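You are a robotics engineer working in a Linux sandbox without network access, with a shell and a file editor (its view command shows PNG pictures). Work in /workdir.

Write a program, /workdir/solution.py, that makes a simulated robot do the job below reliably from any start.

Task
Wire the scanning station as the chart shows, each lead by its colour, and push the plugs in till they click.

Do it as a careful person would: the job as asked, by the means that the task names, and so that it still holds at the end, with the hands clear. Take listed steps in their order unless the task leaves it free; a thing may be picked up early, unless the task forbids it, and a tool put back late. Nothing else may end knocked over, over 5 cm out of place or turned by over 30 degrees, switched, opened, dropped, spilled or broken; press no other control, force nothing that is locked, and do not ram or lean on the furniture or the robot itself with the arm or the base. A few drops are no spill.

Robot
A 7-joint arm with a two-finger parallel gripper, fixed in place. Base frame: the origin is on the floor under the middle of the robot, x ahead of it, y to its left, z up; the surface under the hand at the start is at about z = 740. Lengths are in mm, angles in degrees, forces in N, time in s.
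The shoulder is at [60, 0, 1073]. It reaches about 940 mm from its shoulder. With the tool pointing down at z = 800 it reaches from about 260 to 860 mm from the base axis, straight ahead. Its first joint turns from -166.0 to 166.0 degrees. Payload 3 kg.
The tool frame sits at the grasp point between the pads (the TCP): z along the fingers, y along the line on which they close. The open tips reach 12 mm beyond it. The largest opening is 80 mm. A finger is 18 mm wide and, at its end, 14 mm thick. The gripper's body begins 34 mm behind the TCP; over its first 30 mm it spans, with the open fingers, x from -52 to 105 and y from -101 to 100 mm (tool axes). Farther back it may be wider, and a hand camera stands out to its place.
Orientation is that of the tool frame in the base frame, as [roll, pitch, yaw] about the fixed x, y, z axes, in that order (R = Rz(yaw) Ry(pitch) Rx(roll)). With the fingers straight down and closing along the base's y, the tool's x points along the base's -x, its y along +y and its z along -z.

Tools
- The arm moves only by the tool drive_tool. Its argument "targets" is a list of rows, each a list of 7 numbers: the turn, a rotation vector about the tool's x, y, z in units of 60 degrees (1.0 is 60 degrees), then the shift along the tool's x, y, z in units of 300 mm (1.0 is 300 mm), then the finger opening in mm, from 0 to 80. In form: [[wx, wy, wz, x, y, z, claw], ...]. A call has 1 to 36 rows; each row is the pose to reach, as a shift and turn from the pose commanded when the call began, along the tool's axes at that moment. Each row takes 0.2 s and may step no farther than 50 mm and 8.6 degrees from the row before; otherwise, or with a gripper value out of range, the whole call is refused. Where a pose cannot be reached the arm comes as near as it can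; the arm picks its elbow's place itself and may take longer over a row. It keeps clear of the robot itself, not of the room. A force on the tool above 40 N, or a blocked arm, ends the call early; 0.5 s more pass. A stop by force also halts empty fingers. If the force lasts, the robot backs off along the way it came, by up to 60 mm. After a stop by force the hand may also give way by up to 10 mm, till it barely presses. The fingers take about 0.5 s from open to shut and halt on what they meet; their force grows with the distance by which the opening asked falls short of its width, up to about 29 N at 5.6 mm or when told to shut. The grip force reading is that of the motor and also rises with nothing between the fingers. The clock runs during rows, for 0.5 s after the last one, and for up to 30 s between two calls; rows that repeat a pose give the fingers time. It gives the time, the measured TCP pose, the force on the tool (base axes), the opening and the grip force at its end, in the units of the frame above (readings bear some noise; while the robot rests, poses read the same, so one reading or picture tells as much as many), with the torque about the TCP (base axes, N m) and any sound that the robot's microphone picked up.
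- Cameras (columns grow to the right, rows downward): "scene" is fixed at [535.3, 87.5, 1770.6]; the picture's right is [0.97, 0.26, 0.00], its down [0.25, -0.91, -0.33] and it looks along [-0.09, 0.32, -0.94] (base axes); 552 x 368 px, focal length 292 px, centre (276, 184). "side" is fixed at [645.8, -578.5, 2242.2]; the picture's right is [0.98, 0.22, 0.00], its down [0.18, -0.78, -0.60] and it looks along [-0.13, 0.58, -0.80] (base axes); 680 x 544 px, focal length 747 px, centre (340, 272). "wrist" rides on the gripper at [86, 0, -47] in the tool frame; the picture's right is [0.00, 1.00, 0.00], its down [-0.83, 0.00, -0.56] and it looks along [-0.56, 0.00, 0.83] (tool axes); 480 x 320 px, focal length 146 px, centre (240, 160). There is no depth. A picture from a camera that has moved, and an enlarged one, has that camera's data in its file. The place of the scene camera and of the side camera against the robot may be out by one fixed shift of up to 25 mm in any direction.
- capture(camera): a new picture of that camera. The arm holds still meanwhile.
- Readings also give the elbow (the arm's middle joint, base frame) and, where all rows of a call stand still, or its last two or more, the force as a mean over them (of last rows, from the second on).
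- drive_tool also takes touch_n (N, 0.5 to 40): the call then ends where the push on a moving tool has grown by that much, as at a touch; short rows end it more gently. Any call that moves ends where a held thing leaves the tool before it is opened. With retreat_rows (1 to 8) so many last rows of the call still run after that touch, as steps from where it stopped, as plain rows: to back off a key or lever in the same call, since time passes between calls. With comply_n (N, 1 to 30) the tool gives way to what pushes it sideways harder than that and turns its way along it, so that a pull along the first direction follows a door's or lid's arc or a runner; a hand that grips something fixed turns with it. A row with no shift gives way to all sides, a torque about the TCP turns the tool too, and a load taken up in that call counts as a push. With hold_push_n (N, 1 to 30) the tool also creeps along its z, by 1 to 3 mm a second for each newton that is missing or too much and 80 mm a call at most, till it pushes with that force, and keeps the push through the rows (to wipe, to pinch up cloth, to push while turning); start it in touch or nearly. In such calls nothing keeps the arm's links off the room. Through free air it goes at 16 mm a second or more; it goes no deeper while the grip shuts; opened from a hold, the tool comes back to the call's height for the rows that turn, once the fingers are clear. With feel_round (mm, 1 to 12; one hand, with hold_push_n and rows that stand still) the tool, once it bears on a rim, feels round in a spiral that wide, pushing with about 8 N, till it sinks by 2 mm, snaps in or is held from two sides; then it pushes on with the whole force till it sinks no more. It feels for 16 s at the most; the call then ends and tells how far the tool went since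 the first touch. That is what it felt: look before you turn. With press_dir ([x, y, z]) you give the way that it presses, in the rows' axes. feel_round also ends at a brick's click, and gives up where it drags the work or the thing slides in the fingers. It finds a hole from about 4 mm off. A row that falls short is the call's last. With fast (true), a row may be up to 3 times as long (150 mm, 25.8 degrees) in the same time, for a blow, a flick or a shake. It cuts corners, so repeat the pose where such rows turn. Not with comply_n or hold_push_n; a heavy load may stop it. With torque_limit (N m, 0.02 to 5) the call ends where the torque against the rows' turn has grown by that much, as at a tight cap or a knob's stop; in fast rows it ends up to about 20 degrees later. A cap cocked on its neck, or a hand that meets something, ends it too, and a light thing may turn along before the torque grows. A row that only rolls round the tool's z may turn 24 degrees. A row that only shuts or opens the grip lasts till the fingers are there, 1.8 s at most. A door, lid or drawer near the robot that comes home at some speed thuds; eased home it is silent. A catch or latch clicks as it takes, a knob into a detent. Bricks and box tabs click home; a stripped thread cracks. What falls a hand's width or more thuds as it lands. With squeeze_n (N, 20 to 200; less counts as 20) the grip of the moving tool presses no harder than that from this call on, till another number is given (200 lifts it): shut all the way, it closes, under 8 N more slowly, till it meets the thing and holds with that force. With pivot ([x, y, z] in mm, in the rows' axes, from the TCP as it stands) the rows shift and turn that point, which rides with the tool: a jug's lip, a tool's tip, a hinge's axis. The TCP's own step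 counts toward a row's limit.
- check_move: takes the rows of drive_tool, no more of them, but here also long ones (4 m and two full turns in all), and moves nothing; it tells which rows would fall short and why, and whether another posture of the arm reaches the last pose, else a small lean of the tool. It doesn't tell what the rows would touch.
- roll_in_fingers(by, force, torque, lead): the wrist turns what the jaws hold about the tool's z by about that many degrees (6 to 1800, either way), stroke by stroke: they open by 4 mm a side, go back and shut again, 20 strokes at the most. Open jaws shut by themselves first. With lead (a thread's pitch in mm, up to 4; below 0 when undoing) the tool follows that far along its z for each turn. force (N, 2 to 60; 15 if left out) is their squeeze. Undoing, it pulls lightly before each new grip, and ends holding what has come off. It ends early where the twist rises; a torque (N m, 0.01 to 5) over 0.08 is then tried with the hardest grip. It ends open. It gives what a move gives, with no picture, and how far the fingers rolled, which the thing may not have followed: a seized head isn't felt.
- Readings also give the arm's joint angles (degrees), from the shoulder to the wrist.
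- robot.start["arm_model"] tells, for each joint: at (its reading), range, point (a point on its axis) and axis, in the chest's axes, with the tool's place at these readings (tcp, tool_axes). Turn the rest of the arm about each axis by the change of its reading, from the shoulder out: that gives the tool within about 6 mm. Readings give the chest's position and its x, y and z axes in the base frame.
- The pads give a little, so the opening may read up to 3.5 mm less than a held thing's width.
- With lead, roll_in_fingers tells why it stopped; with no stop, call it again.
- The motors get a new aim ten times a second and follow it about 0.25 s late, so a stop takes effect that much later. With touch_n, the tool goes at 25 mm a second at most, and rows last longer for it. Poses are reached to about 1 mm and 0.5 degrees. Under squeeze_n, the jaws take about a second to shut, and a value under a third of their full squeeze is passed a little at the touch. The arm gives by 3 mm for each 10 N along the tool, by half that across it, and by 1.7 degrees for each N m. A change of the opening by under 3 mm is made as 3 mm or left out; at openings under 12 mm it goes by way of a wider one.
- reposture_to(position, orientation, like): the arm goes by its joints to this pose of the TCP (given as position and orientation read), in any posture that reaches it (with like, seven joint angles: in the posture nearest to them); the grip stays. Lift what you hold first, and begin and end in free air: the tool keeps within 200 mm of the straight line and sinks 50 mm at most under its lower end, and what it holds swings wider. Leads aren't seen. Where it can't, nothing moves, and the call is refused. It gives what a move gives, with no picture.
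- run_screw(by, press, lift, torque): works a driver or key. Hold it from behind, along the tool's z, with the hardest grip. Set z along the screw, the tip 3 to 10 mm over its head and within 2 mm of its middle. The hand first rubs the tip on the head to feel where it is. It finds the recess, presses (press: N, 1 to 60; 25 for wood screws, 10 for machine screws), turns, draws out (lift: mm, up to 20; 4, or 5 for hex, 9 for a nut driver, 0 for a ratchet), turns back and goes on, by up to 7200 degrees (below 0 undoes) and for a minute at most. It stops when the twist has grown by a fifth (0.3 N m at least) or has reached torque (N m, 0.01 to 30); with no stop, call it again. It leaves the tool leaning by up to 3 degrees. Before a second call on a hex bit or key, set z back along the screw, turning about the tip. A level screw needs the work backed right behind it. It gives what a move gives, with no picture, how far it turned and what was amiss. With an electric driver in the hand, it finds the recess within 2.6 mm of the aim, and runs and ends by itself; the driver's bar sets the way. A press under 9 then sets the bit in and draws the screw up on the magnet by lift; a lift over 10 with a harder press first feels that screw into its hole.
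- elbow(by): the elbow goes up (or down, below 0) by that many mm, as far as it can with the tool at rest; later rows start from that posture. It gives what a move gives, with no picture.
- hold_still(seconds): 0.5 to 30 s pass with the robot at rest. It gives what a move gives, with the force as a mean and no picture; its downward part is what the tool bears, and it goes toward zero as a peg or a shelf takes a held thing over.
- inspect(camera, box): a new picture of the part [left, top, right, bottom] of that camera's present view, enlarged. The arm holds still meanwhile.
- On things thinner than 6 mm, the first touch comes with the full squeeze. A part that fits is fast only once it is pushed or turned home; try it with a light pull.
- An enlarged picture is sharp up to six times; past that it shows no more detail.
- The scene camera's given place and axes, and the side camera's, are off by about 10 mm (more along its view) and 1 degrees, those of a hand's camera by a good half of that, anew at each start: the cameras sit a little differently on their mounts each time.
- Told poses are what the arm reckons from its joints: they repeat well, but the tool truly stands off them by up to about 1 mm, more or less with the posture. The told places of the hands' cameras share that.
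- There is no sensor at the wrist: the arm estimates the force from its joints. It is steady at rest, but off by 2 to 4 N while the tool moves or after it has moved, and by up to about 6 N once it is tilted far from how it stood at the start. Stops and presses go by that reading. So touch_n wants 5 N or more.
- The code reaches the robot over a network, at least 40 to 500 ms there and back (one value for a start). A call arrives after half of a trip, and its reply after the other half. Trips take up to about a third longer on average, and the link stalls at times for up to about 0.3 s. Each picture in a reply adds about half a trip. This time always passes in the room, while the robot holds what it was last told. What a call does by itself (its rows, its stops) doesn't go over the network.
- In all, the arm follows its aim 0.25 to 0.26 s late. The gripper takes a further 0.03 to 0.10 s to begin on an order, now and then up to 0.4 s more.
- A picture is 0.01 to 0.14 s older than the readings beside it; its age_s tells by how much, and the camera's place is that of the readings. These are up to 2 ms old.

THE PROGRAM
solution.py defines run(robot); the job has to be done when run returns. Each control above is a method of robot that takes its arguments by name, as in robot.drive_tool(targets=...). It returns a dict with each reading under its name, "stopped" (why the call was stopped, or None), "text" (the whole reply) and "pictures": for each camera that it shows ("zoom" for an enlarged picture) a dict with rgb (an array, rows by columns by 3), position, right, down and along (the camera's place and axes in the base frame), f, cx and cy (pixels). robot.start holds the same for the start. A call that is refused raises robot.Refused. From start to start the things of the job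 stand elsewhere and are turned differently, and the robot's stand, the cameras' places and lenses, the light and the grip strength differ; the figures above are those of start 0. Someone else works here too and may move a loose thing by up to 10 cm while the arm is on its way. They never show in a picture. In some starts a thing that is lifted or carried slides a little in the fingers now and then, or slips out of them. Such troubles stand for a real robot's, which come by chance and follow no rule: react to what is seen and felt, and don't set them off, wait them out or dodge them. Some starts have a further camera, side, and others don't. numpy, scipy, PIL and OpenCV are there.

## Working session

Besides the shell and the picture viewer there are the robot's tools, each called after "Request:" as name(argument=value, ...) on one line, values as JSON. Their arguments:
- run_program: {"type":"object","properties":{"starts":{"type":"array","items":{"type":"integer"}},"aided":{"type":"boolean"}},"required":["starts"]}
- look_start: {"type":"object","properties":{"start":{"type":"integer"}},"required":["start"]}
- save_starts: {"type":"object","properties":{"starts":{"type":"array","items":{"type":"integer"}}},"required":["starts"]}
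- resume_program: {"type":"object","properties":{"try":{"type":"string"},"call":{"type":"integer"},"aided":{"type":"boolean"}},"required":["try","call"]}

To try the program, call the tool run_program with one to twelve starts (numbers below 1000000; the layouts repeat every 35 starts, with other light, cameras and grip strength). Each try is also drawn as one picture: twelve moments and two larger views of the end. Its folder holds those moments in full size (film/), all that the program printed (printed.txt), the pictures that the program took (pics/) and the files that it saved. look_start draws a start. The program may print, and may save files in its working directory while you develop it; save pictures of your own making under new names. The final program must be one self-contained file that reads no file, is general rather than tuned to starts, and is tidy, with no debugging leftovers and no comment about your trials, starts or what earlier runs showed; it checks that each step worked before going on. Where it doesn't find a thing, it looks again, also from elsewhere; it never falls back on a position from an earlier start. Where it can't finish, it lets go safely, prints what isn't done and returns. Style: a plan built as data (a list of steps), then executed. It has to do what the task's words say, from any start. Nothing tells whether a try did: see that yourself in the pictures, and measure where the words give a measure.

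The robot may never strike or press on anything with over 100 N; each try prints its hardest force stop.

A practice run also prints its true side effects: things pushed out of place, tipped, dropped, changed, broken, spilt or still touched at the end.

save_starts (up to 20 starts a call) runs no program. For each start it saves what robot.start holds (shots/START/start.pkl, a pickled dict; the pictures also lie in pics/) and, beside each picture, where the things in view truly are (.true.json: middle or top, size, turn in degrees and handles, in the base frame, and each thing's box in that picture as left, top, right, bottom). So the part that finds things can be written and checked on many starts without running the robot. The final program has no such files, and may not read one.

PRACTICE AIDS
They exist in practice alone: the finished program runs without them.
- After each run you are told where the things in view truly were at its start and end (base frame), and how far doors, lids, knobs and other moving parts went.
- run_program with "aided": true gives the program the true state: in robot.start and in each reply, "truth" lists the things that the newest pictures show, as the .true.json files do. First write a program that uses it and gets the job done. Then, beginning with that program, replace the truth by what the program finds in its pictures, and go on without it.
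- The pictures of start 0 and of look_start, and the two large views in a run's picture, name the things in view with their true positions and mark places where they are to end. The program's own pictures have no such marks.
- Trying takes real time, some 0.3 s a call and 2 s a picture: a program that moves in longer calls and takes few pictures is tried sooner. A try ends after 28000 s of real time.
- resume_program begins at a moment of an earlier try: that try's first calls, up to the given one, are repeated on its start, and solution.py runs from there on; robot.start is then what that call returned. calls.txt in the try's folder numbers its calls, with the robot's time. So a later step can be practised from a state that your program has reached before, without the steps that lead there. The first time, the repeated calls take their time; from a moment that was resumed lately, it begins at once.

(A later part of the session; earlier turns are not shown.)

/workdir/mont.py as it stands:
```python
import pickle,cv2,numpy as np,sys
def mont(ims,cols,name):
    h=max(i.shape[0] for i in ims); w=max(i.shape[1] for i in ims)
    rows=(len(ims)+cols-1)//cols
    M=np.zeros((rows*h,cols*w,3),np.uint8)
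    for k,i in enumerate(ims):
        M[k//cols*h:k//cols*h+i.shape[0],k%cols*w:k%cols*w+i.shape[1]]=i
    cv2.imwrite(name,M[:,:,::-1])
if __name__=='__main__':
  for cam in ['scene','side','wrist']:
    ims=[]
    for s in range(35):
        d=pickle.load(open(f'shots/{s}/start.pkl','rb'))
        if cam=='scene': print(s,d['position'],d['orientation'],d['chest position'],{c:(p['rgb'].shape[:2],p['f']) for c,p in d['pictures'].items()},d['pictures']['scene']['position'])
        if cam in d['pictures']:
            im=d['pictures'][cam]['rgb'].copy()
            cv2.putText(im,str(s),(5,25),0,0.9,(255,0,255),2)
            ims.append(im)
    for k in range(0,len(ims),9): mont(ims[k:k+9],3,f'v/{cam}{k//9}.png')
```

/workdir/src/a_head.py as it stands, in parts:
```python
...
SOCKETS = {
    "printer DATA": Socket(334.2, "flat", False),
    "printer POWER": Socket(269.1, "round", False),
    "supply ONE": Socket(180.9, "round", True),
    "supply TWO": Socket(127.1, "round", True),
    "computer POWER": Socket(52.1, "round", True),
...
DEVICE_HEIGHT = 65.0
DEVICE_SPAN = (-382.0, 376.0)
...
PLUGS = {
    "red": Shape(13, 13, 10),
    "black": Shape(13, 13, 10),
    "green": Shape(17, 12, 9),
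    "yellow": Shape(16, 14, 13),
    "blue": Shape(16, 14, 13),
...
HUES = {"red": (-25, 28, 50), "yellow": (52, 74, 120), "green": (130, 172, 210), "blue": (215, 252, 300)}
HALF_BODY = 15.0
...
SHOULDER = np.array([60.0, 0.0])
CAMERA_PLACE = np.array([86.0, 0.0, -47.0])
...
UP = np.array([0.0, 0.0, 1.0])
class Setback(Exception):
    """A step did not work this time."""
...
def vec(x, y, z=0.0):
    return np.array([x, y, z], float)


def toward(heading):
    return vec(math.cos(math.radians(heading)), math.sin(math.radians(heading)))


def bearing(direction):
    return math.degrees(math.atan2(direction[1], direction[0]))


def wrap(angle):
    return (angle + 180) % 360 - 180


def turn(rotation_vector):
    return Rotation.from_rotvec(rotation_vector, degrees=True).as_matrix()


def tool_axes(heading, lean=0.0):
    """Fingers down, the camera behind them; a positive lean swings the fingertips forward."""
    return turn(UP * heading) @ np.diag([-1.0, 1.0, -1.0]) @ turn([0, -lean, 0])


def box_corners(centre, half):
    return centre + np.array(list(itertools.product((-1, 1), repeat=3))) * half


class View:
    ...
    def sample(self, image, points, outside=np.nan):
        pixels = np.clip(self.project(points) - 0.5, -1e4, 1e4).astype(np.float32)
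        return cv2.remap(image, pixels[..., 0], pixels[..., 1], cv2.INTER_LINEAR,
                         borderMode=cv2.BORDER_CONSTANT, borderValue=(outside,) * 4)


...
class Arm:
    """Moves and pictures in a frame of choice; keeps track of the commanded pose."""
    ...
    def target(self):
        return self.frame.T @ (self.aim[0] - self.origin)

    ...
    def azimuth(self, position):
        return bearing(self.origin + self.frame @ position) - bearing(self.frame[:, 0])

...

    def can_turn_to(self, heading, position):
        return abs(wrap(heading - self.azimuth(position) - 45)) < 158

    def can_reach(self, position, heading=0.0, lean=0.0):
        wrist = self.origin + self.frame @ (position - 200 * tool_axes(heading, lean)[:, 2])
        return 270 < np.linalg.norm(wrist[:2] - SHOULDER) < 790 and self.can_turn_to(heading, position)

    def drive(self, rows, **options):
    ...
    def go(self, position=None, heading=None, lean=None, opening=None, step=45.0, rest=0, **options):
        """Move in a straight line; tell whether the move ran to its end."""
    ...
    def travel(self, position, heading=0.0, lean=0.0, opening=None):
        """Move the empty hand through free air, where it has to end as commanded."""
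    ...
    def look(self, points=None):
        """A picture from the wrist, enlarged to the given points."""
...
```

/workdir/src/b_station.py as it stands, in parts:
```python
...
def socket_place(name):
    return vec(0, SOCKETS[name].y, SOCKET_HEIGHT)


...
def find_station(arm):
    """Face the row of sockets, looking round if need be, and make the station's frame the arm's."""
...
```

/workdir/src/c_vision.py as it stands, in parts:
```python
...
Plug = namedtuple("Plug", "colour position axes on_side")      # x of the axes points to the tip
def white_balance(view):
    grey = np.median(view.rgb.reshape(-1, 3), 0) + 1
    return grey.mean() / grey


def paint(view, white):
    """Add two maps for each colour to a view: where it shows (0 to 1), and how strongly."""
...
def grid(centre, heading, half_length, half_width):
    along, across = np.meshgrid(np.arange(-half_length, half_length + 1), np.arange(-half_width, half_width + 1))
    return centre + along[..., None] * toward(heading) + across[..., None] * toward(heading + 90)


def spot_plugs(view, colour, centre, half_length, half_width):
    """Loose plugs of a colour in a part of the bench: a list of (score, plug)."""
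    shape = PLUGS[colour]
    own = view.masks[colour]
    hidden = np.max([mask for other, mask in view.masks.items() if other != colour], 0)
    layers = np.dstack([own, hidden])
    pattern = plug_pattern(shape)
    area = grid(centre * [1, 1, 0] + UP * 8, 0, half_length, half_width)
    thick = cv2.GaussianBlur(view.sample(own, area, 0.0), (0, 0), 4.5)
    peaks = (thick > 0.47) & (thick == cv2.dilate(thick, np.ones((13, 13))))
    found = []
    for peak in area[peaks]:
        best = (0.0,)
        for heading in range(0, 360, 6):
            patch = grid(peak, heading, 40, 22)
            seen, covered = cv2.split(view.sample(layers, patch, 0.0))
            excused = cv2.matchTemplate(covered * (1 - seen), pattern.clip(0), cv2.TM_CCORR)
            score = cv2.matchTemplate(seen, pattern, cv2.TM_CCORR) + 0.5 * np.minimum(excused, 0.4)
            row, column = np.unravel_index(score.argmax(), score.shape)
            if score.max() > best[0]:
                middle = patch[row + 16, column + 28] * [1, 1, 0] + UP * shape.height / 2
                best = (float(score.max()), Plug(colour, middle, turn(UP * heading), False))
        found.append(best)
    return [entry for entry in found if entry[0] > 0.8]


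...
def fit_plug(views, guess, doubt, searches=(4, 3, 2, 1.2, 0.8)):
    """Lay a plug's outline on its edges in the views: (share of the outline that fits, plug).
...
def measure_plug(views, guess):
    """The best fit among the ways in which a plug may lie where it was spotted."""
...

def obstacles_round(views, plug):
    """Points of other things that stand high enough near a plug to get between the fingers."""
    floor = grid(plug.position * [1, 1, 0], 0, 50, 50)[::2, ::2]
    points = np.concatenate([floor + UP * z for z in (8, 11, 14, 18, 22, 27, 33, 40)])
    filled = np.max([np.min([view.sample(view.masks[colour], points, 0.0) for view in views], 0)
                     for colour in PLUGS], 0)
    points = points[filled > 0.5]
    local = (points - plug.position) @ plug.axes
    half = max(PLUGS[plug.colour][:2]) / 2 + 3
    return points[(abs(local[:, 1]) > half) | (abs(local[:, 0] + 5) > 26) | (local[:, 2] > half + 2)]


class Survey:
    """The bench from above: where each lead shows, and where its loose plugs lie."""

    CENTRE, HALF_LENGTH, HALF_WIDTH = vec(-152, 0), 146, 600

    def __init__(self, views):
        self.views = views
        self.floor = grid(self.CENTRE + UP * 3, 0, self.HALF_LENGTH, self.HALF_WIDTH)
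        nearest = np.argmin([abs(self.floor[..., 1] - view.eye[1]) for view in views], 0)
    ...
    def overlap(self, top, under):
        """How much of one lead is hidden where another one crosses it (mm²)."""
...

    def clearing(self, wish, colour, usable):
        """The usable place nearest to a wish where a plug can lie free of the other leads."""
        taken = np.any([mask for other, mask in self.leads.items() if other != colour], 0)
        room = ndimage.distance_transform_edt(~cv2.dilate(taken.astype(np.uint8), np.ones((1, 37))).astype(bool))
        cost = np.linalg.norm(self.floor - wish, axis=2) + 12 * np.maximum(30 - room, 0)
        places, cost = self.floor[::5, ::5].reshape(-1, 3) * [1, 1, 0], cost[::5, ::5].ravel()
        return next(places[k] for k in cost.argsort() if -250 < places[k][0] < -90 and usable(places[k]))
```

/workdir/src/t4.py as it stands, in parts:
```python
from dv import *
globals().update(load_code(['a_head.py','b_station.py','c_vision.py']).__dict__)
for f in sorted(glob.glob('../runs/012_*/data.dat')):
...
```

```bash
cd /workdir/src && python - <<'EOF'
s=open('c_vision.py').read()
s=s.replace("if entry[0] > 0.8]","if entry[0] > 0.92]")
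a=s.index('def obstacles_round'); b=s.index('class Survey')
s=s[:a]+'''def obstacles_round(views, plug):
    """Points near a plug at which all views show the same colour, the plug itself left out."""
    floor = grid(plug.position * [1, 1, 0], 0, 50, 50)[::2, ::2]
    points = np.concatenate([floor + UP * z for z in (2, 8, 11, 14, 18, 22, 27, 33, 40)])
    filled = np.max([np.min([view.sample(view.masks[colour], points, 0.0) for view in views], 0)
                     for colour in HUES], 0)
    points = points[filled > 0.7]
    local = (points - plug.position) @ plug.axes
    half = max(PLUGS[plug.colour][:2]) / 2 + 3
    return points[(abs(local[:, 1]) > half) | (abs(local[:, 0] + 5) > 26) | (local[:, 2] > half + 4)]


'''+s[b:]
a=s.index('    def clearing')
s=s[:a]+'''    def extent(self, colour, side):
        """How far a lead reaches to the left (side 1) or to the right (side -1)."""
        labels, _ = ndimage.label(self.leads[colour])
        solid = self.leads[colour] & (np.bincount(labels.ravel())[labels] > 100)
        return (side * self.floor[solid][:, 1]).max(initial=-np.inf)

    def clearing(self, wish, colour, neighbours, usable):
        """The usable place nearest to a wish where a plug can lie free of other leads and plugs."""
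        taken = np.any([mask for other, mask in self.leads.items() if other != colour], 0)
        for plug in neighbours:
            taken |= np.linalg.norm(self.floor - plug.position, axis=2) < 25
        room = ndimage.distance_transform_edt(cv2.dilate(taken.astype(np.uint8), np.ones((1, 41))) == 0)
        cost = np.linalg.norm(self.floor - wish, axis=2) + 10 * np.maximum(28 - room, 0)
        places, cost = self.floor[::5, ::5].reshape(-1, 3) * [1, 1, 0], cost[::5, ::5].ravel()
        return next(places[k] for k in cost.argsort() if -240 < places[k][0] < -85 and usable(places[k]))


'''
open('c_vision.py','w').write(s)
s=open('a_head.py').read()
s=s.replace('''    def can_turn_to(self, heading, position):
        return abs(wrap(heading - self.azimuth(position) - 45)) < 158
''','''    def nearest_heading(self, heading, position):
        """The heading itself, or the nearest one that the last joint allows."""
        middle = self.azimuth(position) + 45
        return middle + np.clip(wrap(heading - middle), -155, 155)
''').replace('''        return 270 < np.linalg.norm(wrist[:2] - SHOULDER) < 790 and self.can_turn_to(heading, position)
''','''        return (230 < np.linalg.norm(wrist[:2] - SHOULDER) < 788
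                and abs(wrap(self.nearest_heading(heading, position) - heading)) < 0.1)

    def within_reach(self, position, heading=0.0, lean=0.0):
        """The place itself, or the nearest one on the way from it to the middle of the arm's range."""
        outward = toward(self.azimuth(position))
        return next((position - outward * k for k in sorted(range(-100, 300, 5), key=abs)
                     if self.can_reach(position - outward * k, heading, lean)), position)
''')
open('a_head.py','w').write(s)
EOF
cat > d_hand.py <<'EOF'
# ---------------------------------------------------------------- handling a plug

Grip = namedtuple("Grip", "position heading lean opening slide")   # slide: come down so far behind

HAND_OUTLINE = np.array([[x, y, -34] for x in (-27, 27) for y in range(-100, 101, 20)]
                        + [[x, y, z] for x, z in ((-52, -46), (105, -34)) for y in (-45, 0, 45)]
                        + [[x, y, 12] for x in (-10, 10) for y in (-32, 32)], float)
LEANS = (0, 7, 14)
LANE = -205.0


def clear_of_devices(position, heading, lean):
    x, y, z = (position + HAND_OUTLINE @ tool_axes(heading, lean).T).T
    beside = (y < DEVICE_SPAN[0] - 6) | (y > DEVICE_SPAN[1] + 6)
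    return bool(np.all((x < -5) | (x < 40) & (beside | (z > DEVICE_HEIGHT + 3))))


def width_of(plug):
    return PLUGS[plug.colour][1 if plug.on_side else 0]


def choose_grip(arm, plug, obstacles, leans, backwards=False):
    """The grip that keeps the fingers clearest of other things, or None if the hand can't get there."""
    along = bearing(plug.axes[:, 0])
    bottom = max(0.0, plug.position[2] - PLUGS[plug.colour][0 if plug.on_side else 1] / 2 - 1.5)
    low = obstacles[:, 2] < 5
    choices = []
    for lean, skew, slide, margin in itertools.product(
            leans, (0, -10, 10, -20, 20, -30, 30), (0, 10, 20, 30), (9, 14, 22)):
        heading = along + skew + 180 * backwards
        opening = width_of(plug) + margin + 0.45 * abs(skew)
        middle = plug.position - 2 * toward(along)
        u, v, _ = ((obstacles - middle) @ turn(UP * heading)).T
        abreast = abs(v) < opening / 2 + 15
        landing, swept = abreast & (abs(u + slide) < 11), abreast & (u > -slide - 11) & (u < 11)
        tips = max(bottom + 2.5, 4.8 if np.sum(swept & low) > 3 else 0)
        position = middle * [1, 1, 0] + UP * (tips + 12 + 0.13 * lean)
        if (slide and (skew or backwards)) or not all(
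                arm.can_reach(p, heading, lean) and clear_of_devices(p, heading, lean)
                for p in (position, position - slide * toward(heading))):
            continue
        high = obstacles[:, 2] > tips + 2
        cost = (np.sum(landing & high) + 0.15 * np.sum(swept & high)
                + lean + abs(skew) + 0.6 * slide + 0.4 * abs(margin - 14))
        choices.append((cost, Grip(position, heading, lean, opening, slide)))
    return min(choices, key=lambda choice: choice[0], default=(None, None))[1]


class Hand:
    """Takes plugs up, carries them, lays them down and pushes them home."""

    def __init__(self, arm):
        self.arm = arm
        self.white = np.ones(3, np.float32)
        self.held = None            # the plug between the fingers, in the tool's frame

    def rise(self, height=125.0):
        arm = self.arm
        if arm.target[2] < height - 1:
            arm.travel(arm.target * [1, 1, 0] + UP * height, arm.heading, arm.lean)

    def view_from_above(self, place, offset, half):
        """A picture of a box about a place, from a camera at about that offset from it."""
        arm = self.arm
        eye = place * [1, 1, 0] + offset
        lean = -12 if eye[0] < -165 else 0
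        position = eye - tool_axes(0, lean) @ CAMERA_PLACE
        position[0] = min(position[0], -45)
        self.rise()
        arm.travel(arm.within_reach(position, 0, lean), 0, lean, opening=50)
        return paint(arm.look(box_corners(place, half)), self.white)

    def survey(self):
        arm, views = self.arm, []
        self.rise()
        for y in sorted((340, 0, -340), reverse=arm.target[1] > 0):
            arm.travel(arm.within_reach(vec(-110, y, 290), 0, -15), 0, -15, opening=50)
            views.append(arm.look(box_corners(vec(-160, y), vec(145, 225))))
        self.white = white_balance(views[1])
        return Survey([paint(view, self.white) for view in views])

    def examine(self, guess):
        """Look closely at a spotted plug: its exact pose, and what stands round it."""
        views = [self.view_from_above(guess.position + UP * 6, offset, vec(45, 45, 12))
                 for offset in (vec(-85, 70, 230), vec(-85, -70, 230), vec(15, 0, 230))][::-1]
        quality, plug = measure_plug(views, guess)
        if quality < 0.45:
            return None, None
        return plug, obstacles_round(views, plug)

    def take(self, plug, grip):
        arm = self.arm
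        landing = grip.position - grip.slide * toward(grip.heading)
        arm.travel(landing * [1, 1, 0] + UP * 110, grip.heading, grip.lean, grip.opening)
        arm.travel(landing + UP * 45, grip.heading, grip.lean)
        arm.go(landing + UP * 18, step=10, touch_n=9)
        arm.go(landing, step=2.5, touch_n=9)
        if grip.slide and arm.position[2] < landing[2] + 2.5:
            arm.go(grip.position, step=5, touch_n=9)
        if np.linalg.norm(arm.position - grip.position) > 3:
            raise Setback(f"something kept the fingers from the {plug.colour} plug")
        arm.go(opening=0, rest=2)
        if not -3.5 < arm.gap - width_of(plug) < 1.0:
            arm.go(opening=grip.opening, rest=2)
            raise Setback(f"the fingers did not close on the {plug.colour} plug alone")
        along = plug.axes[:, 0] @ toward(grip.heading)
        pitch = math.degrees(math.asin(plug.axes[2, 0]))
        axes = turn(UP * (grip.heading + 180 * (along < 0))) @ turn([0, -pitch * (abs(pitch) > 2.5), 0])
        middle = plug.position.copy()
        middle[2] = max(middle[2] - 1, PLUGS[plug.colour][0 if plug.on_side else 1] / 2)
        self.held = plug._replace(position=(middle - arm.position) @ arm.axes * [1, 0, 1], axes=arm.axes.T @ axes)

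    def carry(self, position, heading=None, lean=None, step=25.0):
        arm = self.arm
        heading = None if heading is None else arm.nearest_heading(heading, position)
        arrived = arm.go(position, heading, lean, step=step, touch_n=11)
        if arm.gap < 6:
            colour, self.held = self.held.colour, None
            raise Setback(f"the {colour} plug slipped out of the fingers")
        if not arrived:
            raise Setback(f"the {self.held.colour} lead caught on something")

    def lift(self, height):
        """Draw the plug back a little, out from under whatever lies on its tip, and raise it."""
        arm = self.arm
        back = -12 * arm.axes @ self.held.axes[:, 0] * [1, 1, 0]
        if not clear_of_devices(arm.target + back, arm.heading, arm.lean):
            back = np.zeros(3)
        self.carry(arm.target + back + UP * 4)
        self.carry(arm.target * [1, 1, 0] + UP * height)

    def review(self):
        """Look at the held plug, and note where it now sits between the fingers."""
        arm = self.arm
        guess = self.held._replace(position=arm.position + arm.axes @ self.held.position,
                                   axes=arm.axes @ self.held.axes)
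        view = paint(arm.look(box_corners(guess.position, vec(22, 22, 13))), self.white)
        quality, plug = max((fit_plug([view], guess, doubt, searches) for doubt, searches in (
            ((1, 1, 1, 0.7, 2, 0.7), (2, 1.5, 1, 0.7)),
            ((4, 1, 4, 0.7, 10, 0.7), (6, 4, 3, 2, 1.2, 0.7)))), key=lambda fit: fit[0])
        if quality > 0.45:
            self.held = plug._replace(position=(plug.position - arm.position) @ arm.axes * [1, 0, 1],
                                      axes=arm.axes.T @ plug.axes)

    def level_lean(self):
        """The lean at which the held plug lies level."""
        tip = self.held.axes[:, 0]
        return math.degrees(math.atan2(tip[2], abs(tip[0])))

    def let_go(self):
        arm = self.arm
        arm.go(opening=arm.gap + 13, rest=2)
        self.held = None
        arm.go(arm.target + UP * 30, step=10, touch_n=11)

    def lower(self):
        """Set the held plug down where the hand is."""
        arm = self.arm
        lean = float(np.clip(self.level_lean(), -10, 14))
        below = -(tool_axes(0, lean) @ self.held.position)[2] + max(PLUGS[self.held.colour][:2]) / 2
        floor = arm.target * [1, 1, 0] + UP * max(below, 14.5 + 0.13 * abs(lean))
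        if arm.go(floor + UP * 12, lean=lean, step=10, touch_n=8):
            arm.go(floor, step=2.5, touch_n=8)
        self.let_go()

    def lay_down(self, place, heading=0.0):
        self.carry(place + UP * self.arm.target[2], heading)
        self.lower()

    def press(self, seat, tip):
        """Feel for the socket and push the held plug in; tell whether it clicked."""
        arm = self.arm
        arm.sounds.clear()
        arm.go(rest=3, hold_push_n=25, feel_round=5, press_dir=(arm.axes.T @ vec(1, 0)).tolist())
        if not arm.sounds and arm.position[0] > seat[0] - tip + 2.5 and arm.gap > 6:
            arm.go(arm.target + vec(16, 0), step=2, touch_n=30)
        return any("snap" in sound or "click" in sound for sound in arm.sounds)

    def plug_in(self, name):
        """From in front of a socket and above it: push the held plug home and let go."""
        arm, tip = self.arm, PLUGS[self.held.colour].tip
        for _ in range(2):
            self.review()
            lean = self.level_lean()
            front = self.held.position + HALF_BODY * self.held.axes[:, 0]
            seat = socket_place(name) - tool_axes(0, lean) @ front
            if not (-10 < lean < 22 and seat[0] < -11 and arm.can_reach(seat, 0, lean)):
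                raise Setback(f"the {self.held.colour} plug sits badly in the fingers")
            self.carry(seat - vec(tip + 14, 0), 0, lean, step=10)
            self.carry(seat - vec(tip + 3, 0), step=10)
            if self.press(seat, tip):
                self.let_go()
                return
            self.carry(arm.target - vec(6, 0), step=3)
            self.carry(seat - vec(tip + 20, 0), step=5)
        raise Setback(f"the {self.held.colour} plug did not click into {name}")


EOF
cat > e_plan.py <<'EOF'
# ---------------------------------------------------------------- the job

Park = namedtuple("Park", "colour side")                    # side: 1 left, -1 right
Connect = namedtuple("Connect", "colour socket side round_front")

# Blue and black have the longest way to go and would end under the other cords, so they wait
# at the ends of the bench and come last, round the front of what is plugged in by then.
PLAN = [
    Park("blue", 1),
    Park("black", -1),
    Connect("red", "printer POWER", 1, False),
    Connect("red", "supply ONE", 1, False),
    Connect("green", "printer DATA", 1, False),
    Connect("green", "computer PRINT", 1, False),
    Connect("yellow", "reader DATA", -1, False),
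    Connect("yellow", "computer READ", -1, False),
    Connect("blue", "scale DATA", -1, True),
    Connect("blue", "computer WEIGH", -1, True),
    Connect("black", "supply TWO", 1, True),
    Connect("black", "computer POWER", 1, True),
]
PARKED_BEYOND = 395.0
ATTEMPTS, ROUNDS = 7, 3


class Job:
    def __init__(self, arm):
        self.arm, self.hand = arm, Hand(arm)
        self.filled = {}            # socket: colour
        self.settled = set()        # leads that are not shifted for the sake of others
        self.survey = None
        self.origin = None          # where the held plug was taken up

    def loose(self, colour, side):
        """The loose plugs of a lead in the latest survey, the one farthest to that side first."""
        seated = [name for name, other in self.filled.items() if other == colour]
        plugs = self.survey.plugs(colour, seated)[:2 - len(seated)]
        return sorted(plugs, key=lambda plug: -side * plug.position[1])

    def free_place(self, wish, plug, usable=lambda place: True):
        neighbours = [other for other in self.loose(plug.colour, 1)
                      if np.linalg.norm(other.position - plug.position) > 15]
        return self.survey.clearing(wish, plug.colour, neighbours,
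                                    lambda place: self.arm.can_reach(place, 0, -3) and usable(place))

    def pick_up(self, guess, leans=LEANS):
        plug, obstacles = self.hand.examine(guess)
        if plug is None:
            raise Setback(f"the {guess.colour} plug is not where it was seen")
        grip = choose_grip(self.arm, plug, obstacles, leans)
        if grip is None:
            raise Setback(f"the hand has no room to take the {plug.colour} plug")
        self.hand.take(plug, grip)
        self.origin = plug

    def move(self, plug, wish, usable=lambda place: True):
        place = self.free_place(wish, plug, usable)
        self.pick_up(plug)
        self.hand.lift(45)
        self.hand.lay_down(place)

    def uncover(self, colour, side):
        """Shift a lead that lies on this one and in its way, so that the two can't hook together."""
        plugs = self.loose(colour, side)
        for other in PLUGS:
            if not plugs or other == colour or other in self.settled:
                continue
            excess = self.survey.extent(other, side) - side * plugs[-1].position[1] + 20
            on_top = self.survey.overlap(other, colour)
            if excess > 0 and on_top > 25 and on_top > self.survey.overlap(colour, other):
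                shift = vec(0, -side * min(excess + 80, 260))
                for index in range(2):
                    covering = self.loose(other, -side)
                    if len(covering) == 2:
                        wish = covering[index].position + shift
                        self.move(covering[index], vec(min(wish[0], -110), wish[1]))
                        self.survey = self.hand.survey()
                return

    def park(self, step):
        for _ in range(3):
            self.survey = self.hand.survey()
            inside = [plug for plug in self.loose(step.colour, step.side)
                      if step.side * plug.position[1] < PARKED_BEYOND]
            if not inside:
                self.settled.add(step.colour)
                return
            if step.colour not in self.settled:
                self.uncover(step.colour, step.side)
                self.settled.add(step.colour)
                inside = [plug for plug in self.loose(step.colour, step.side)
                          if step.side * plug.position[1] < PARKED_BEYOND] or inside
            wish = vec(-150, step.side * (PARKED_BEYOND + 70 * len(inside) - 40))
            self.move(inside[0], wish, lambda place: step.side * place[1] > PARKED_BEYOND + 12)
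        raise Setback(f"the {step.colour} lead is still in the way")

    def connect(self, step):
        arm, hand, socket = self.arm, self.hand, socket_place(step.socket)
        self.survey = hand.survey()
        if step.colour not in self.settled:
            self.uncover(step.colour, step.side)
            self.settled.add(step.colour)
        partner = next(other.socket for other in PLAN
                       if isinstance(other, Connect) and other.colour == step.colour and other != step)
        plugs = self.loose(step.colour, np.sign(socket[1] - SOCKETS[partner].y))
        if not plugs:
            raise Setback(f"no loose {step.colour} plug is in sight")
        self.pick_up(plugs[0], [lean for lean in LEANS if arm.can_reach(socket - vec(12, 0), 0, lean - 2)] or [14])
        way = socket[1] - arm.target[1]
        height = 85.0 if self.filled else 60.0
        if step.round_front and abs(way) > 340:
            hand.lift(40)
            heading = math.copysign(65, way)
            hand.carry(vec(LANE, arm.target[1] + math.copysign(70, way), 40), heading / 2)
            hand.carry(vec(LANE, socket[1] - math.copysign(20, way), 40), heading)
            hand.carry(vec(LANE + 25, socket[1], height), heading / 2)
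        else:
            hand.lift(height)
            if abs(wrap(arm.heading)) > 45:
                hand.carry(vec(min(arm.target[0], -130), arm.target[1] + way / 3, height), 0)
        hand.carry(vec(-62, socket[1], height), 0)
        hand.plug_in(step.socket)
        self.filled[step.socket] = step.colour

    def recover(self):
        """After a setback: lay down what the hand holds, and take the hand up."""
        arm, hand = self.arm, self.hand
        if hand.held is not None:
            try:
                place = self.free_place(arm.target * [1, 1, 0], self.origin)
                hand.carry(vec(min(arm.target[0], -70), arm.target[1], max(arm.target[2], 70)))
                hand.lay_down(place)
            except Setback:
                if hand.held is not None:
                    hand.lower()
        elif arm.target[2] < 80:
            arm.go(opening=max(arm.gap, 26), rest=1)
        arm.go(arm.target * [1, 1, 0] + UP * max(arm.target[2], 125))

    def attempt(self, step):
        for _ in range(ATTEMPTS):
            try:
                return self.park(step) if isinstance(step, Park) else self.connect(step)
            except Setback as setback:
                print(f"Trying again: {setback}.")
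                self.recover()

    def seated(self, name, colour):
        """Look whether a plug of this colour sits in a socket, right up to its shoulder."""
        home = Plug(colour, socket_place(name) - vec(HALF_BODY, 0), np.eye(3), False)
        views = [self.hand.view_from_above(home.position, vec(-125, side * 45, 240), vec(28, 24, 10))
                 for side in (1, -1)]
        quality, plug = fit_plug(views, home, (5, 1.5, 1.5, 1, 2, 2), (6, 4, 3, 2, 1.2, 0.8))
        return quality > 0.4 and plug.position[0] > home.position[0] - 2.5

    def execute(self):
        for _ in range(ROUNDS):
            for step in PLAN:
                if isinstance(step, Park) and not self.filled or isinstance(step, Connect) and step.socket not in self.filled:
                    self.attempt(step)
            for name in SOCKETS:
                if name in self.filled and not self.seated(name, self.filled[name]):
                    print(f"The plug in {name} has come loose.")
                    del self.filled[name]
            if len(self.filled) == len(SOCKETS):
                return


def run(robot):
    arm = Arm(robot)
    job = Job(arm)
    try:
        find_station(arm)
        job.execute()
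        job.hand.rise(220)
    except (Setback, robot.Refused) as trouble:
        print(f"Stopped: {trouble}.")
        job.recover()
    missing = [f"{step.colour} to {step.socket}" for step in PLAN
               if isinstance(step, Connect) and step.socket not in job.filled]
    print("Not done: " + ", ".join(missing) if missing else "All ten plugs are home.")
EOF
cat > z_dev.py <<'EOF'


# ---- development logging (not part of the final file)
import pickle as _pk, functools as _ft
_LOG=open('dev.log','w'); _S={'n':0,'arm':None,'k':0}
def _log(*a): print(f"[{_S['n']}|{_S['arm'].reply['clock']:.0f}]",*a,file=_LOG,flush=True)
def _r(x,n=1): return np.round(np.asarray(x,float),n).tolist()
def _pl(p): return f"{p.colour} {_r(p.position)} hd={bearing(p.axes[:,0]):.0f} pitch={math.degrees(math.asin(p.axes[2,0])):.1f} roll={math.degrees(math.asin(p.axes[2,1])):.1f} side={int(p.on_side)}"
def _wrap(owner,name,after=None,before=None):
    f=owner[name] if isinstance(owner,dict) else getattr(owner,name)
    def g(*a,**k):
        if before: before(*a,**k)
        r=f(*a,**k)
        if after: after(r,*a,**k)
        return r
    if isinstance(owner,dict): owner[name]=g
    else: setattr(owner,name,g)
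class _Proxy:
    def __init__(s,r): s._r=r; s.start=r.start; s.Refused=r.Refused
    def __getattr__(s,n):
        def call(**k):
            r=getattr(s._r,n)(**k); _S['n']+=1
            if r.get('truth') and r.get('pictures') and n!='drive_tool': _S['truth']=r['truth']
            if n=='drive_tool' and (r['stopped'] and 'feel_round' not in k): _log('  stop:',r['stopped'][:90],_r(r['wrist_force']),r['finger_gap'],_r(_S['arm'].frame.T@(r['position']-_S['arm'].origin)))
            if r.get('heard') and r['heard']!='snap': _log('  heard',r['heard'])
            if 'feel_round' in k: _log('  feel:',(r['stopped'] or '')[18:60],r.get('heard'),_r(_S['arm'].frame.T@r.get('the tool went since the first touch',[0,0,0])))
            return r
        return call
def _true(colour,near):
    arm=_S['arm']; T=[t for t in _S.get('truth',[]) if t['name']==colour+' plug']
    if not T: return ''
    t=min(T,key=lambda t:np.linalg.norm(arm.frame.T@(t['centre']-arm.origin)-near)); hd=t['yaw']+90-bearing(arm.frame[:,0])
    return f" TRUE {_r(arm.frame.T@(t['centre']-arm.origin)+toward(hd)*(t['size'][2]/2-PLUGS[colour].tip-15))} hd={wrap(hd):.0f} tilt={t['tilt']}"
def _ortho(r,self):
    V=r.views; k=np.argmin([abs(r.floor[...,1]-v.eye[1]) for v in V],0)
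    im=np.choose(k[...,None],[v.sample(v.rgb,r.floor+UP*4,0.) for v in V]).transpose(1,0,2)[::-1,::-1]
    cv2.imwrite(f"sv{_S['n']:04d}.jpg",im[...,::-1].astype(np.uint8))
def _dump(tag,*objs): _pk.dump(objs,open(f"{tag}{_S['n']:04d}.dat",'wb'))
def _raw(views): return [(v.picture,v.eye,v.axes) for v in views]
_wrap(Arm,'__init__',after=lambda r,s,*a:_S.update(arm=s))
_wrap(globals(),'find_row',after=lambda r,v:_log('row',round(r[0],2),None if r[1] is None else _r(r[1],0),r[2]))
_wrap(globals(),'fit_station',after=lambda r,arm,*a:_log('station',r,_r(arm.origin),round(bearing(arm.frame[:,0]),2),_r(arm.mount,2)))
_wrap(Hand,'survey',after=_ortho)
_wrap(Job,'attempt',before=lambda s,st:_log('==',*st))
_wrap(Job,'move',before=lambda s,p,w,*a:_log('move',p.colour,_r(p.position[:2],0),'->',_r(w[:2],0)))
_wrap(Setback,'__init__',before=lambda s,*a:_log('SETBACK',*a))
_wrap(globals(),'measure_plug',after=lambda r,V,g:(_log(f'seen q={r[0]:.2f}',_pl(r[1]),_true(g.colour,r[1].position)),r[0]<.7 and _dump('ex',_raw(V),tuple(g))))
_wrap(globals(),'choose_grip',after=lambda g,arm,p,*a,**k:_log('grip',g and f"skew={wrap(g.heading-bearing(p.axes[:,0])):.0f} lean={g.lean} open={g.opening:.0f} slide={g.slide} z={g.position[2]:.1f}"))
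_wrap(Hand,'take',after=lambda r,s,*a:_log('took gap',s.arm.gap,'held',_r(s.held.position),round(s.level_lean(),1)))
_wrap(globals(),'fit_plug',after=lambda r,V,g,*a:_S.update(fit=_S.get('fit',[])[-3:]+[(r,V,g)]))
def _rev(r,s):
    F=_S['fit'][-2:]; _dump('held',_raw(F[0][1]),tuple(F[0][2]),s.white,_S.get('truth'),s.arm.frame,s.arm.origin,s.arm.position,s.arm.axes)
    _log('review q',[round(f[0][0],2) for f in F],'held',_r(s.held.position),round(s.level_lean(),1),'at',_r(s.arm.position+s.arm.axes@s.held.position),_true(s.held.colour,s.arm.position))
_wrap(Hand,'review',after=_rev)
_wrap(Hand,'press',after=lambda r,s,seat,tip:_log('press',r,_r(s.arm.position-seat),s.arm.gap))
def _seat(r,s,name,c):
    (q,p),V,g=_S['fit'][-1]; _log('seated',name,r,f'q={q:.2f}',_r(p.position-g.position),_true(c,g.position))
    if q<.6: _dump('seat',_raw(V),tuple(g),s.hand.white)
_wrap(Job,'seated',after=_seat)
_run=run
def run(robot): _run(_Proxy(robot))
EOF
cat > build.sh <<'EOF'
#!/bin/bash
cd /workdir/src
cat a_head.py b_station.py c_vision.py d_hand.py e_plan.py > ../final.py
if [ "$1" = final ]; then cp ../final.py ../solution.py; else cat ../final.py z_dev.py > ../solution.py; fi
python -m pyflakes ../final.py 2>/dev/null; python -c "import ast;ast.parse(open('/workdir/solution.py').read())"
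EOF
chmod +x build.sh; ./build.sh
```

```text
(no output)
```

Request:
run_program(starts=[0], aided=true)

```text
start 0: the program ran to its end; ended at 1037 s after 713 calls; force stops 0; side effects: none; picture: runs/013_start0/film.png
truly, at the start (base frame, mm): red lead middle [152.0, 448.0, 743.0]; red plug middle [224.0, 546.0, 746.0], turned -54.0 degrees; red plug middle [266.0, 488.0, 746.0], turned -54.0 degrees; black lead middle [602.0, 50.0, 743.0]; black plug middle [623.0, 169.0, 746.0], turned -28.0 degrees; black plug middle [687.0, 135.0, 746.0], turned -28.0 degrees; green lead middle [275.0, 380.0, 743.0]; green plug middle [331.0, 488.0, 746.0], turned -44.0 degrees; green plug middle [382.0, 438.0, 746.0], turned -45.0 degrees; yellow lead middle [399.0, 257.0, 743.0]; yellow plug middle [448.0, 370.0, 747.0], turned -41.0 degrees; yellow plug middle [503.0, 323.0, 747.0], turned -41.0 degrees; blue lead middle [41.0, 538.0, 742.0]; blue plug middle [131.0, 621.0, 747.0], turned -65.0 degrees; blue plug middle [162.0, 556.0, 747.0], turned -65.0 degrees
truly, at the end (base frame, mm): red lead middle [229.0, 543.0, 760.0]; red plug middle [275.0, 657.0, 782.0], turned -45.0 degrees; red plug middle [337.0, 594.0, 783.0], turned -45.0 degrees; black lead middle [338.0, 381.0, 752.0]; black plug middle [375.0, 556.0, 782.0], turned -44.0 degrees; black plug middle [448.0, 217.0, 746.0], turned -148.0 degrees; green lead middle [273.0, 515.0, 764.0]; green plug middle [229.0, 702.0, 782.0], turned -44.0 degrees; green plug middle [464.0, 466.0, 782.0], turned -46.0 degrees; yellow lead middle [532.0, 254.0, 756.0]; yellow plug middle [503.0, 431.0, 782.0], turned -45.0 degrees; yellow plug middle [706.0, 228.0, 782.0],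 turned -45.0 degrees; blue lead middle [502.0, 270.0, 761.0]; blue plug middle [540.0, 394.0, 782.0], turned -45.0 degrees; blue plug middle [619.0, 315.0, 782.0], turned -45.0 degrees
Trying again: the black plug is not where it was seen.
Trying again: the black plug is not where it was seen.
Trying again: no loose black plug is in sight.
Trying again: no loose black plug is in sight.
Trying again: no loose black plug is in sight.
Trying again: the black plug is not where it was seen.
Trying again: the fingers did not close on the black plug alone.
Trying again: the black plug is not where it was seen.
Trying again: no loose black plug is in sight.
Trying again: no loose black plug is in sight.
Trying again: the black plug is not where it was seen.
Trying again: no loose black plug is in sight.
Trying again: the black plug is not where it was seen.
Trying again: no loose black plug is in sight.
Trying again: the black plug is not where it was seen.
Trying again: the black plug is not where it was seen.
Trying again: no loose black plug is in sight.
Trying again: the black plug is not where it was seen.
Trying again: no loose black plug is in sight.
Trying again: no loose black plug is in sight.
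Trying again: no loose black plug is in sight.
Not done: black to computer POWER
```

```bash
cd /workdir; D=runs/013_start0; head -120 $D/dev.log | cut -c1-190; ls $D/sv* | head -20
```

```text
[0|0] row 0.86 [486.0, 476.0, 0.0] 45.024744450853355
[3|5] row 0.97 [481.0, 484.0, 0.0] 44.52196327808261
[19|23] station 29 [475.9, 477.3, 739.5] 45.0 [2.77, -2.08, 4.45, 0.48, -0.11, 0.14]
[19|23] station 29 [476.3, 477.6, 740.3] 44.99 [2.55, -1.3, 3.74, 0.49, -0.08, 0.12]
[19|23] == blue 1
[25|30] move blue [-144.0, 346.0] -> [-150.0, 495.0]
[31|40] seen q=0.98 blue [-143.9, 345.6, 7.2] hd=-20 pitch=0.5 roll=0.8 side=0  TRUE [-143.3, 345.7, 6.7] hd=-20 tilt=90
[31|40] grip skew=0 lean=0 open=30 slide=20 z=14.5
[37|51] took gap 15.1 held [-1.8, 0.0, 7.5] -0.0
[51|74] move blue [-167.0, 280.0] -> [-150.0, 425.0]
[57|84] seen q=0.98 blue [-167.4, 279.9, 7.2] hd=-33 pitch=-0.0 roll=0.5 side=0  TRUE [-166.5, 280.0, 6.7] hd=-33 tilt=90
[57|84] grip skew=0 lean=0 open=30 slide=20 z=14.5
[63|94] took gap 15.5 held [-2.4, 0.0, 6.5] 0.2
[77|117] == black -1
[83|124] move black [-92.0, -390.0] -> [-150.0, -495.0]
[89|135] seen q=0.93 black [-92.4, -391.1, 6.5] hd=17 pitch=-0.8 roll=-2.7 side=0  TRUE [-92.2, -391.0, 5.7] hd=17 tilt=90
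[89|135] grip skew=0 lean=0 open=27 slide=0 z=14.5
[94|143] took gap 12.2 held [-1.1, 0.0, 7.5] 0.2
[108|165] move black [-114.0, -322.0] -> [-150.0, -425.0]
[114|175] seen q=0.91 black [-113.6, -322.3, 6.0] hd=18 pitch=-0.7 roll=-3.1 side=0  TRUE [-113.4, -321.7, 5.7] hd=18 tilt=90
[114|175] grip skew=0 lean=0 open=27 slide=0 z=14.5
[119|183] took gap 12.2 held [-2.2, 0.0, 8.0] -0.2
[133|204] == red printer POWER 1 False
[145|222] seen q=0.98 red [-129.5, 226.5, 6.9] hd=-9 pitch=-0.4 roll=0.5 side=0  TRUE [-129.0, 226.6, 5.7] hd=-9 tilt=90
[145|222] grip skew=0 lean=0 open=27 slide=20 z=14.5
[151|232] took gap 12.2 held [-2.9, -0.0, 8.0] -0.3
[155|240] review q [0.76, 0.76] held [-3.5, 0.0, 7.7] -0.6 at [-58.5, 268.9, 51.5]  TRUE [-59.0, 268.5, 50.7] hd=0 tilt=90
[158|242]   feel: it sank and bears again, or is held from t snap [8.1, -0.1, 0.1]
[158|246] press True [1.0, -0.3, 0.0] 12.2
[160|250] == red supply ONE 1 False
[173|266] seen q=0.99 red [-136.7, 153.5, 6.7] hd=-35 pitch=-0.5 roll=1.2 side=0  TRUE [-136.3, 154.1, 5.7] hd=-34 tilt=90
[173|266] grip skew=0 lean=0 open=22 slide=20 z=16.8
[179|276] took gap 12.2 held [-2.2, -0.0, 10.6] -0.2
[183|284] review q [0.76, 0.75] held [-2.7, -0.0, 10.3] -0.6 at [-59.9, 181.1, 75.2]  TRUE [-60.4, 180.8, 74.7] hd=0 tilt=90
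[186|288]   feel: it sank and bears again, or is held from t snap [7.1, 0.1, 0.4]
[186|292] press True [0.6, 0.0, 0.3] 12.2
[188|295] == green printer DATA 1 False
[201|313] seen q=0.96 green [-94.0, 110.5, 5.6] hd=1 pitch=0.6 roll=1.0 side=0  TRUE [-93.9, 110.1, 5.7] hd=1 tilt=90
[201|313] grip skew=0 lean=0 open=31 slide=30 z=16.8
[207|323] took gap 16.2 held [-2.4, -0.0, 10.7] -0.0
[211|338] review q [0.67, 0.66] held [-3.5, 0.0, 10.1] -0.5 at [-59.8, 334.7, 74.6]  TRUE [-60.7, 335.7, 74.7] hd=1 tilt=91
[214|341]   feel: it sank and bears again, or is held from t snap [8.6, -0.6, 0.6]
[214|346] press True [2.1, 0.0, 0.2] 16.2
[216|349] == green computer PRINT 1 False
[229|367] seen q=0.97 green [-91.4, 47.6, 5.9] hd=-59 pitch=0.3 roll=2.1 side=0  TRUE [-91.1, 47.3, 5.7] hd=-60 tilt=90
[229|367] grip skew=20 lean=0 open=40 slide=0 z=14.5
[234|376] took gap 16.2 held [-2.4, -0.0, 9.0] -0.1
[238|384] review q [0.72, 0.72] held [-2.9, -0.0, 9.2] 0.6 at [-59.7, 0.4, 76.6]  TRUE [-60.6, 0.5, 76.7] hd=0 tilt=89
[241|388]   feel: it sank and bears again, or is held from t snap [8.1, -0.8, 0.4]
[241|392] press True [1.4, -0.3, 0.5] 16.2
[243|395] == yellow reader DATA -1 False
[256|412] seen q=0.95 yellow [-91.6, -128.5, 7.0] hd=4 pitch=-0.3 roll=-0.2 side=0  TRUE [-90.8, -128.2, 6.7] hd=4 tilt=90
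[256|412] grip skew=0 lean=0 open=30 slide=20 z=14.5
[262|423] took gap 15.1 held [-2.3, -0.0, 7.4] -0.2
[266|437] review q [0.6, 0.66] held [-3.6, 0.0, 7.8] -5.2 at [-58.4, -338.4, 77.1]  TRUE [-59.0, -338.2, 76.7] hd=0 tilt=97
[269|440]   feel: it sank and bears again, or is held from t snap [9.4, -0.2, 0.3]
[269|444] press True [1.7, -0.6, 0.3] 15.1
[271|448] == yellow computer READ -1 False
[284|461] seen q=0.95 yellow [-94.3, -66.1, 7.6] hd=58 pitch=0.2 roll=0.4 side=0  TRUE [-94.2, -65.7, 6.7] hd=58 tilt=90
[284|461] grip skew=-20 lean=0 open=39 slide=0 z=14.5
[289|470] took gap 15.3 held [-1.5, 0.0, 7.8] -0.1
[293|477] review q [0.73, 0.75] held [-3.9, -0.0, 7.7] -1.6 at [-57.8, -52.0, 76.7]  TRUE [-58.3, -51.8, 76.7] hd=1 tilt=92
[296|481]   feel: it sank and bears again, or is held from t snap [9.5, 0.1, 0.3]
[296|485] press True [1.9, -0.2, -0.1] 15.1
[298|488] == blue scale DATA -1 True
[311|503] seen q=0.97 blue [-145.4, 425.7, 7.1] hd=9 pitch=0.6 roll=-1.0 side=0  TRUE [-144.7, 426.1, 6.7] hd=9 tilt=90
[311|503] grip skew=0 lean=0 open=30 slide=30 z=16.8
[317|514] took gap 15.1 held [-1.4, 0.0, 9.9] 0.1
[324|552] review q [0.59, 0.82] held [-3.5, -0.0, 14.8] -7.0 at [-56.4, -215.8, 70.1]  TRUE [-56.9, -215.9, 69.7] hd=0 tilt=98
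[327|555]   feel: it sank and bears again, or is held from t snap [9.9, -0.4, 0.4]
[327|559] press True [2.1, -0.4, 0.1] 15.0
[329|562] == blue computer WEIGH -1 True
[342|578] seen q=0.96 blue [-166.2, 22.2, 7.0] hd=71 pitch=0.1 roll=-0.4 side=0  TRUE [-165.5, 22.6, 6.7] hd=71 tilt=90
[342|578] grip skew=0 lean=0 open=30 slide=20 z=14.5
[348|589] took gap 15.1 held [-1.6, 0.0, 7.4] -0.1
[353|602] review q [0.76, 0.75] held [-1.9, 0.0, 7.3] 0.0 at [-59.6, -103.9, 77.8]  TRUE [-59.0, -103.5, 77.7] hd=1 tilt=90
[356|606]   feel: it sank and bears again, or is held from t snap [8.7, -0.1, 0.2]
[356|610] press True [0.6, -0.3, -0.0] 15.1
[358|613] == black supply TWO 1 True
[371|631] seen q=0.97 black [-144.6, -425.3, 6.1] hd=-9 pitch=-0.7 roll=-0.2 side=0  TRUE [-144.4, -425.4, 5.7] hd=-9 tilt=90
[371|631] grip skew=0 lean=0 open=27 slide=0 z=14.5
[376|640] took gap 12.2 held [-1.7, -0.0, 8.2] 0.3
[383|674] review q [0.85, 0.84] held [-2.2, -0.0, 7.8] -0.3 at [-57.6, 127.2, 78.8]  TRUE [-57.6, 127.1, 77.7] hd=0 tilt=92
[386|678]   feel: it sank and bears again, or is held from t snap [7.6, 0.1, 0.1]
[386|682] press True [1.0, 0.1, 0.6] 12.2
[388|685] == black computer POWER 1 True
[401|703] seen q=0.22 black [-12.7, 281.6, 14.3] hd=-1 pitch=6.6 roll=-4.2 side=0  TRUE [-15.2, 127.1, 41.7] hd=1 tilt=90
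[401|703] SETBACK the black plug is not where it was seen
[414|717] seen q=0.12 black [-5.6, -224.1, 6.3] hd=17 pitch=0.1 roll=-0.2 side=0  TRUE [-191.1, -207.6, 5.7] hd=-67 tilt=90
[414|717] SETBACK the black plug is not where it was seen
[421|725] SETBACK no loose black plug is in sight
[428|734] SETBACK no loose black plug is in sight
[435|742] SETBACK no loose black plug is in sight
[448|760] seen q=0.18 black [-13.2, -39.8, 7.4] hd=-156 pitch=0.0 roll=0.6 side=0  TRUE [-15.2, 127.1, 41.7] hd=1 tilt=90
[448|760] SETBACK the black plug is not where it was seen
[461|778] seen q=0.83 black [-191.7, -207.5, 6.9] hd=-66 pitch=-0.2 roll=-0.6 side=0  TRUE [-191.1, -207.6, 5.7] hd=-67 tilt=90
[461|778] grip skew=0 lean=0 open=27 slide=20 z=16.8
[468|790] SETBACK the fingers did not close on the black plug alone
[474|797] seated printer DATA True q=0.85 [1.0, -0.6, -1.4]  TRUE [-14.7, 333.6, 41.7] hd=1 tilt=90
[478|800] seated printer POWER True q=0.93 [1.2, -0.3, -1.3]  TRUE [-14.5, 269.2, 41.7] hd=0 tilt=90
[482|802] seated supply ONE True q=0.93 [0.4, -0.1, -0.4]  TRUE [-15.2, 180.8, 42.7] hd=0 tilt=89
[486|805] seated supply TWO True q=0.78 [0.3, -0.5, -0.5]  TRUE [-15.2, 127.1, 41.7] hd=1 tilt=90
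[490|807] seated computer PRINT True q=0.87 [0.6, 0.2, -0.6]  TRUE [-15.3, 0.5, 41.7] hd=-1 tilt=89
[494|810] seated computer READ True q=0.93 [-0.1, -0.4, 0.2]  TRUE [-14.5, -51.8, 41.7] hd=0 tilt=90
[498|812] seated computer WEIGH True q=0.93 [0.2, -0.2, -0.2]  TRUE [-14.5, -104.2, 41.7] hd=0 tilt=90
[502|816] seated scale DATA True q=0.89 [0.6, -0.2, -0.5]  TRUE [-14.5, -215.9, 41.7] hd=0 tilt=89
[506|819] seated reader DATA True q=0.92 [0.5, -0.3, -0.5]  TRUE [-14.4, -338.9, 41.7] hd=0 tilt=90
[506|819] == black computer POWER 1 True
[518|834] seen q=0.13 black [-8.4, -90.6, 7.0] hd=-137 pitch=-0.1 roll=0.1 side=0  TRUE [-204.4, -165.3, 5.7] hd=-103 tilt=90
[518|834] SETBACK the black plug is not where it was seen
[525|842] SETBACK no loose black plug is in sight
[532|850] SETBACK no loose black plug is in sight
[545|864] seen q=0.16 black [-8.2, -91.2, 6.7] hd=-148 pitch=0.1 roll=0.1 side=0  TRUE [-204.4, -165.3, 5.7] hd=-103 tilt=90
[545|864] SETBACK the black plug is not where it was seen
[552|872] SETBACK no loose black plug is in sight
[565|890] seen q=0.17 black [-13.8, 283.0, 15.8] hd=-8 pitch=3.1 roll=-3.8 side=0  TRUE [-15.2, 127.1, 41.7] hd=1 tilt=90
[565|890] SETBACK the black plug is not where it was seen
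[572|899] SETBACK no loose black plug is in sight
[577|908] seated printer DATA True q=0.83 [0.7, -0.7, -0.8]  TRUE [-14.7, 333.6, 41.7] hd=1 tilt=90
[581|910] seated printer POWER True q=0.93 [0.9, -0.3, -1.2]  TRUE [-14.5, 269.2, 41.7] hd=0 tilt=90
runs/013_start0/sv0025.jpg
runs/013_start0/sv0051.jpg
runs/013_start0/sv0077.jpg
runs/013_start0/sv0083.jpg
runs/013_start0/sv0108.jpg
runs/013_start0/sv0133.jpg
runs/013_start0/sv0139.jpg
runs/013_start0/sv0167.jpg
runs/013_start0/sv0195.jpg
runs/013_start0/sv0223.jpg
runs/013_start0/sv0250.jpg
runs/013_start0/sv0278.jpg
runs/013_start0/sv0305.jpg
runs/013_start0/sv0336.jpg
runs/013_start0/sv0365.jpg
runs/013_start0/sv0395.jpg
runs/013_start0/sv0408.jpg
runs/013_start0/sv0421.jpg
runs/013_start0/sv0428.jpg
runs/013_start0/sv0435.jpg
```

```bash
cd /workdir; cat > sv.py <<'EOF'
import sys,glob,cv2,numpy as np
from mont import mont
# sv.py rundir cols scale [indices or call numbers]
D=sys.argv[1]; cols=int(sys.argv[2]); sc=float(sys.argv[3]); fs=sorted(glob.glob(f'runs/{D}/sv*.jpg'))
if len(sys.argv)>4:
    if ':' in sys.argv[4]: a,b=map(int,sys.argv[4].split(':')); fs=[f for f in fs if a<=int(f[-8:-4])<=b]
    else: fs=[f for f in fs if str(int(f[-8:-4])) in sys.argv[4:]]
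ims=[]
for f in fs:
    im=cv2.resize(cv2.imread(f)[:,:,::-1],None,fx=sc,fy=sc,interpolation=cv2.INTER_AREA).copy(); im[-2:]=255; im[:,-2:]=255
    cv2.putText(im,f[-8:-4],(3,14),0,.5,(255,0,255),1); ims.append(im)
mont(ims,cols,'v/s.png')
EOF
python sv.py 013_start0 2 0.58 0:470
```

```text
(no output)
```

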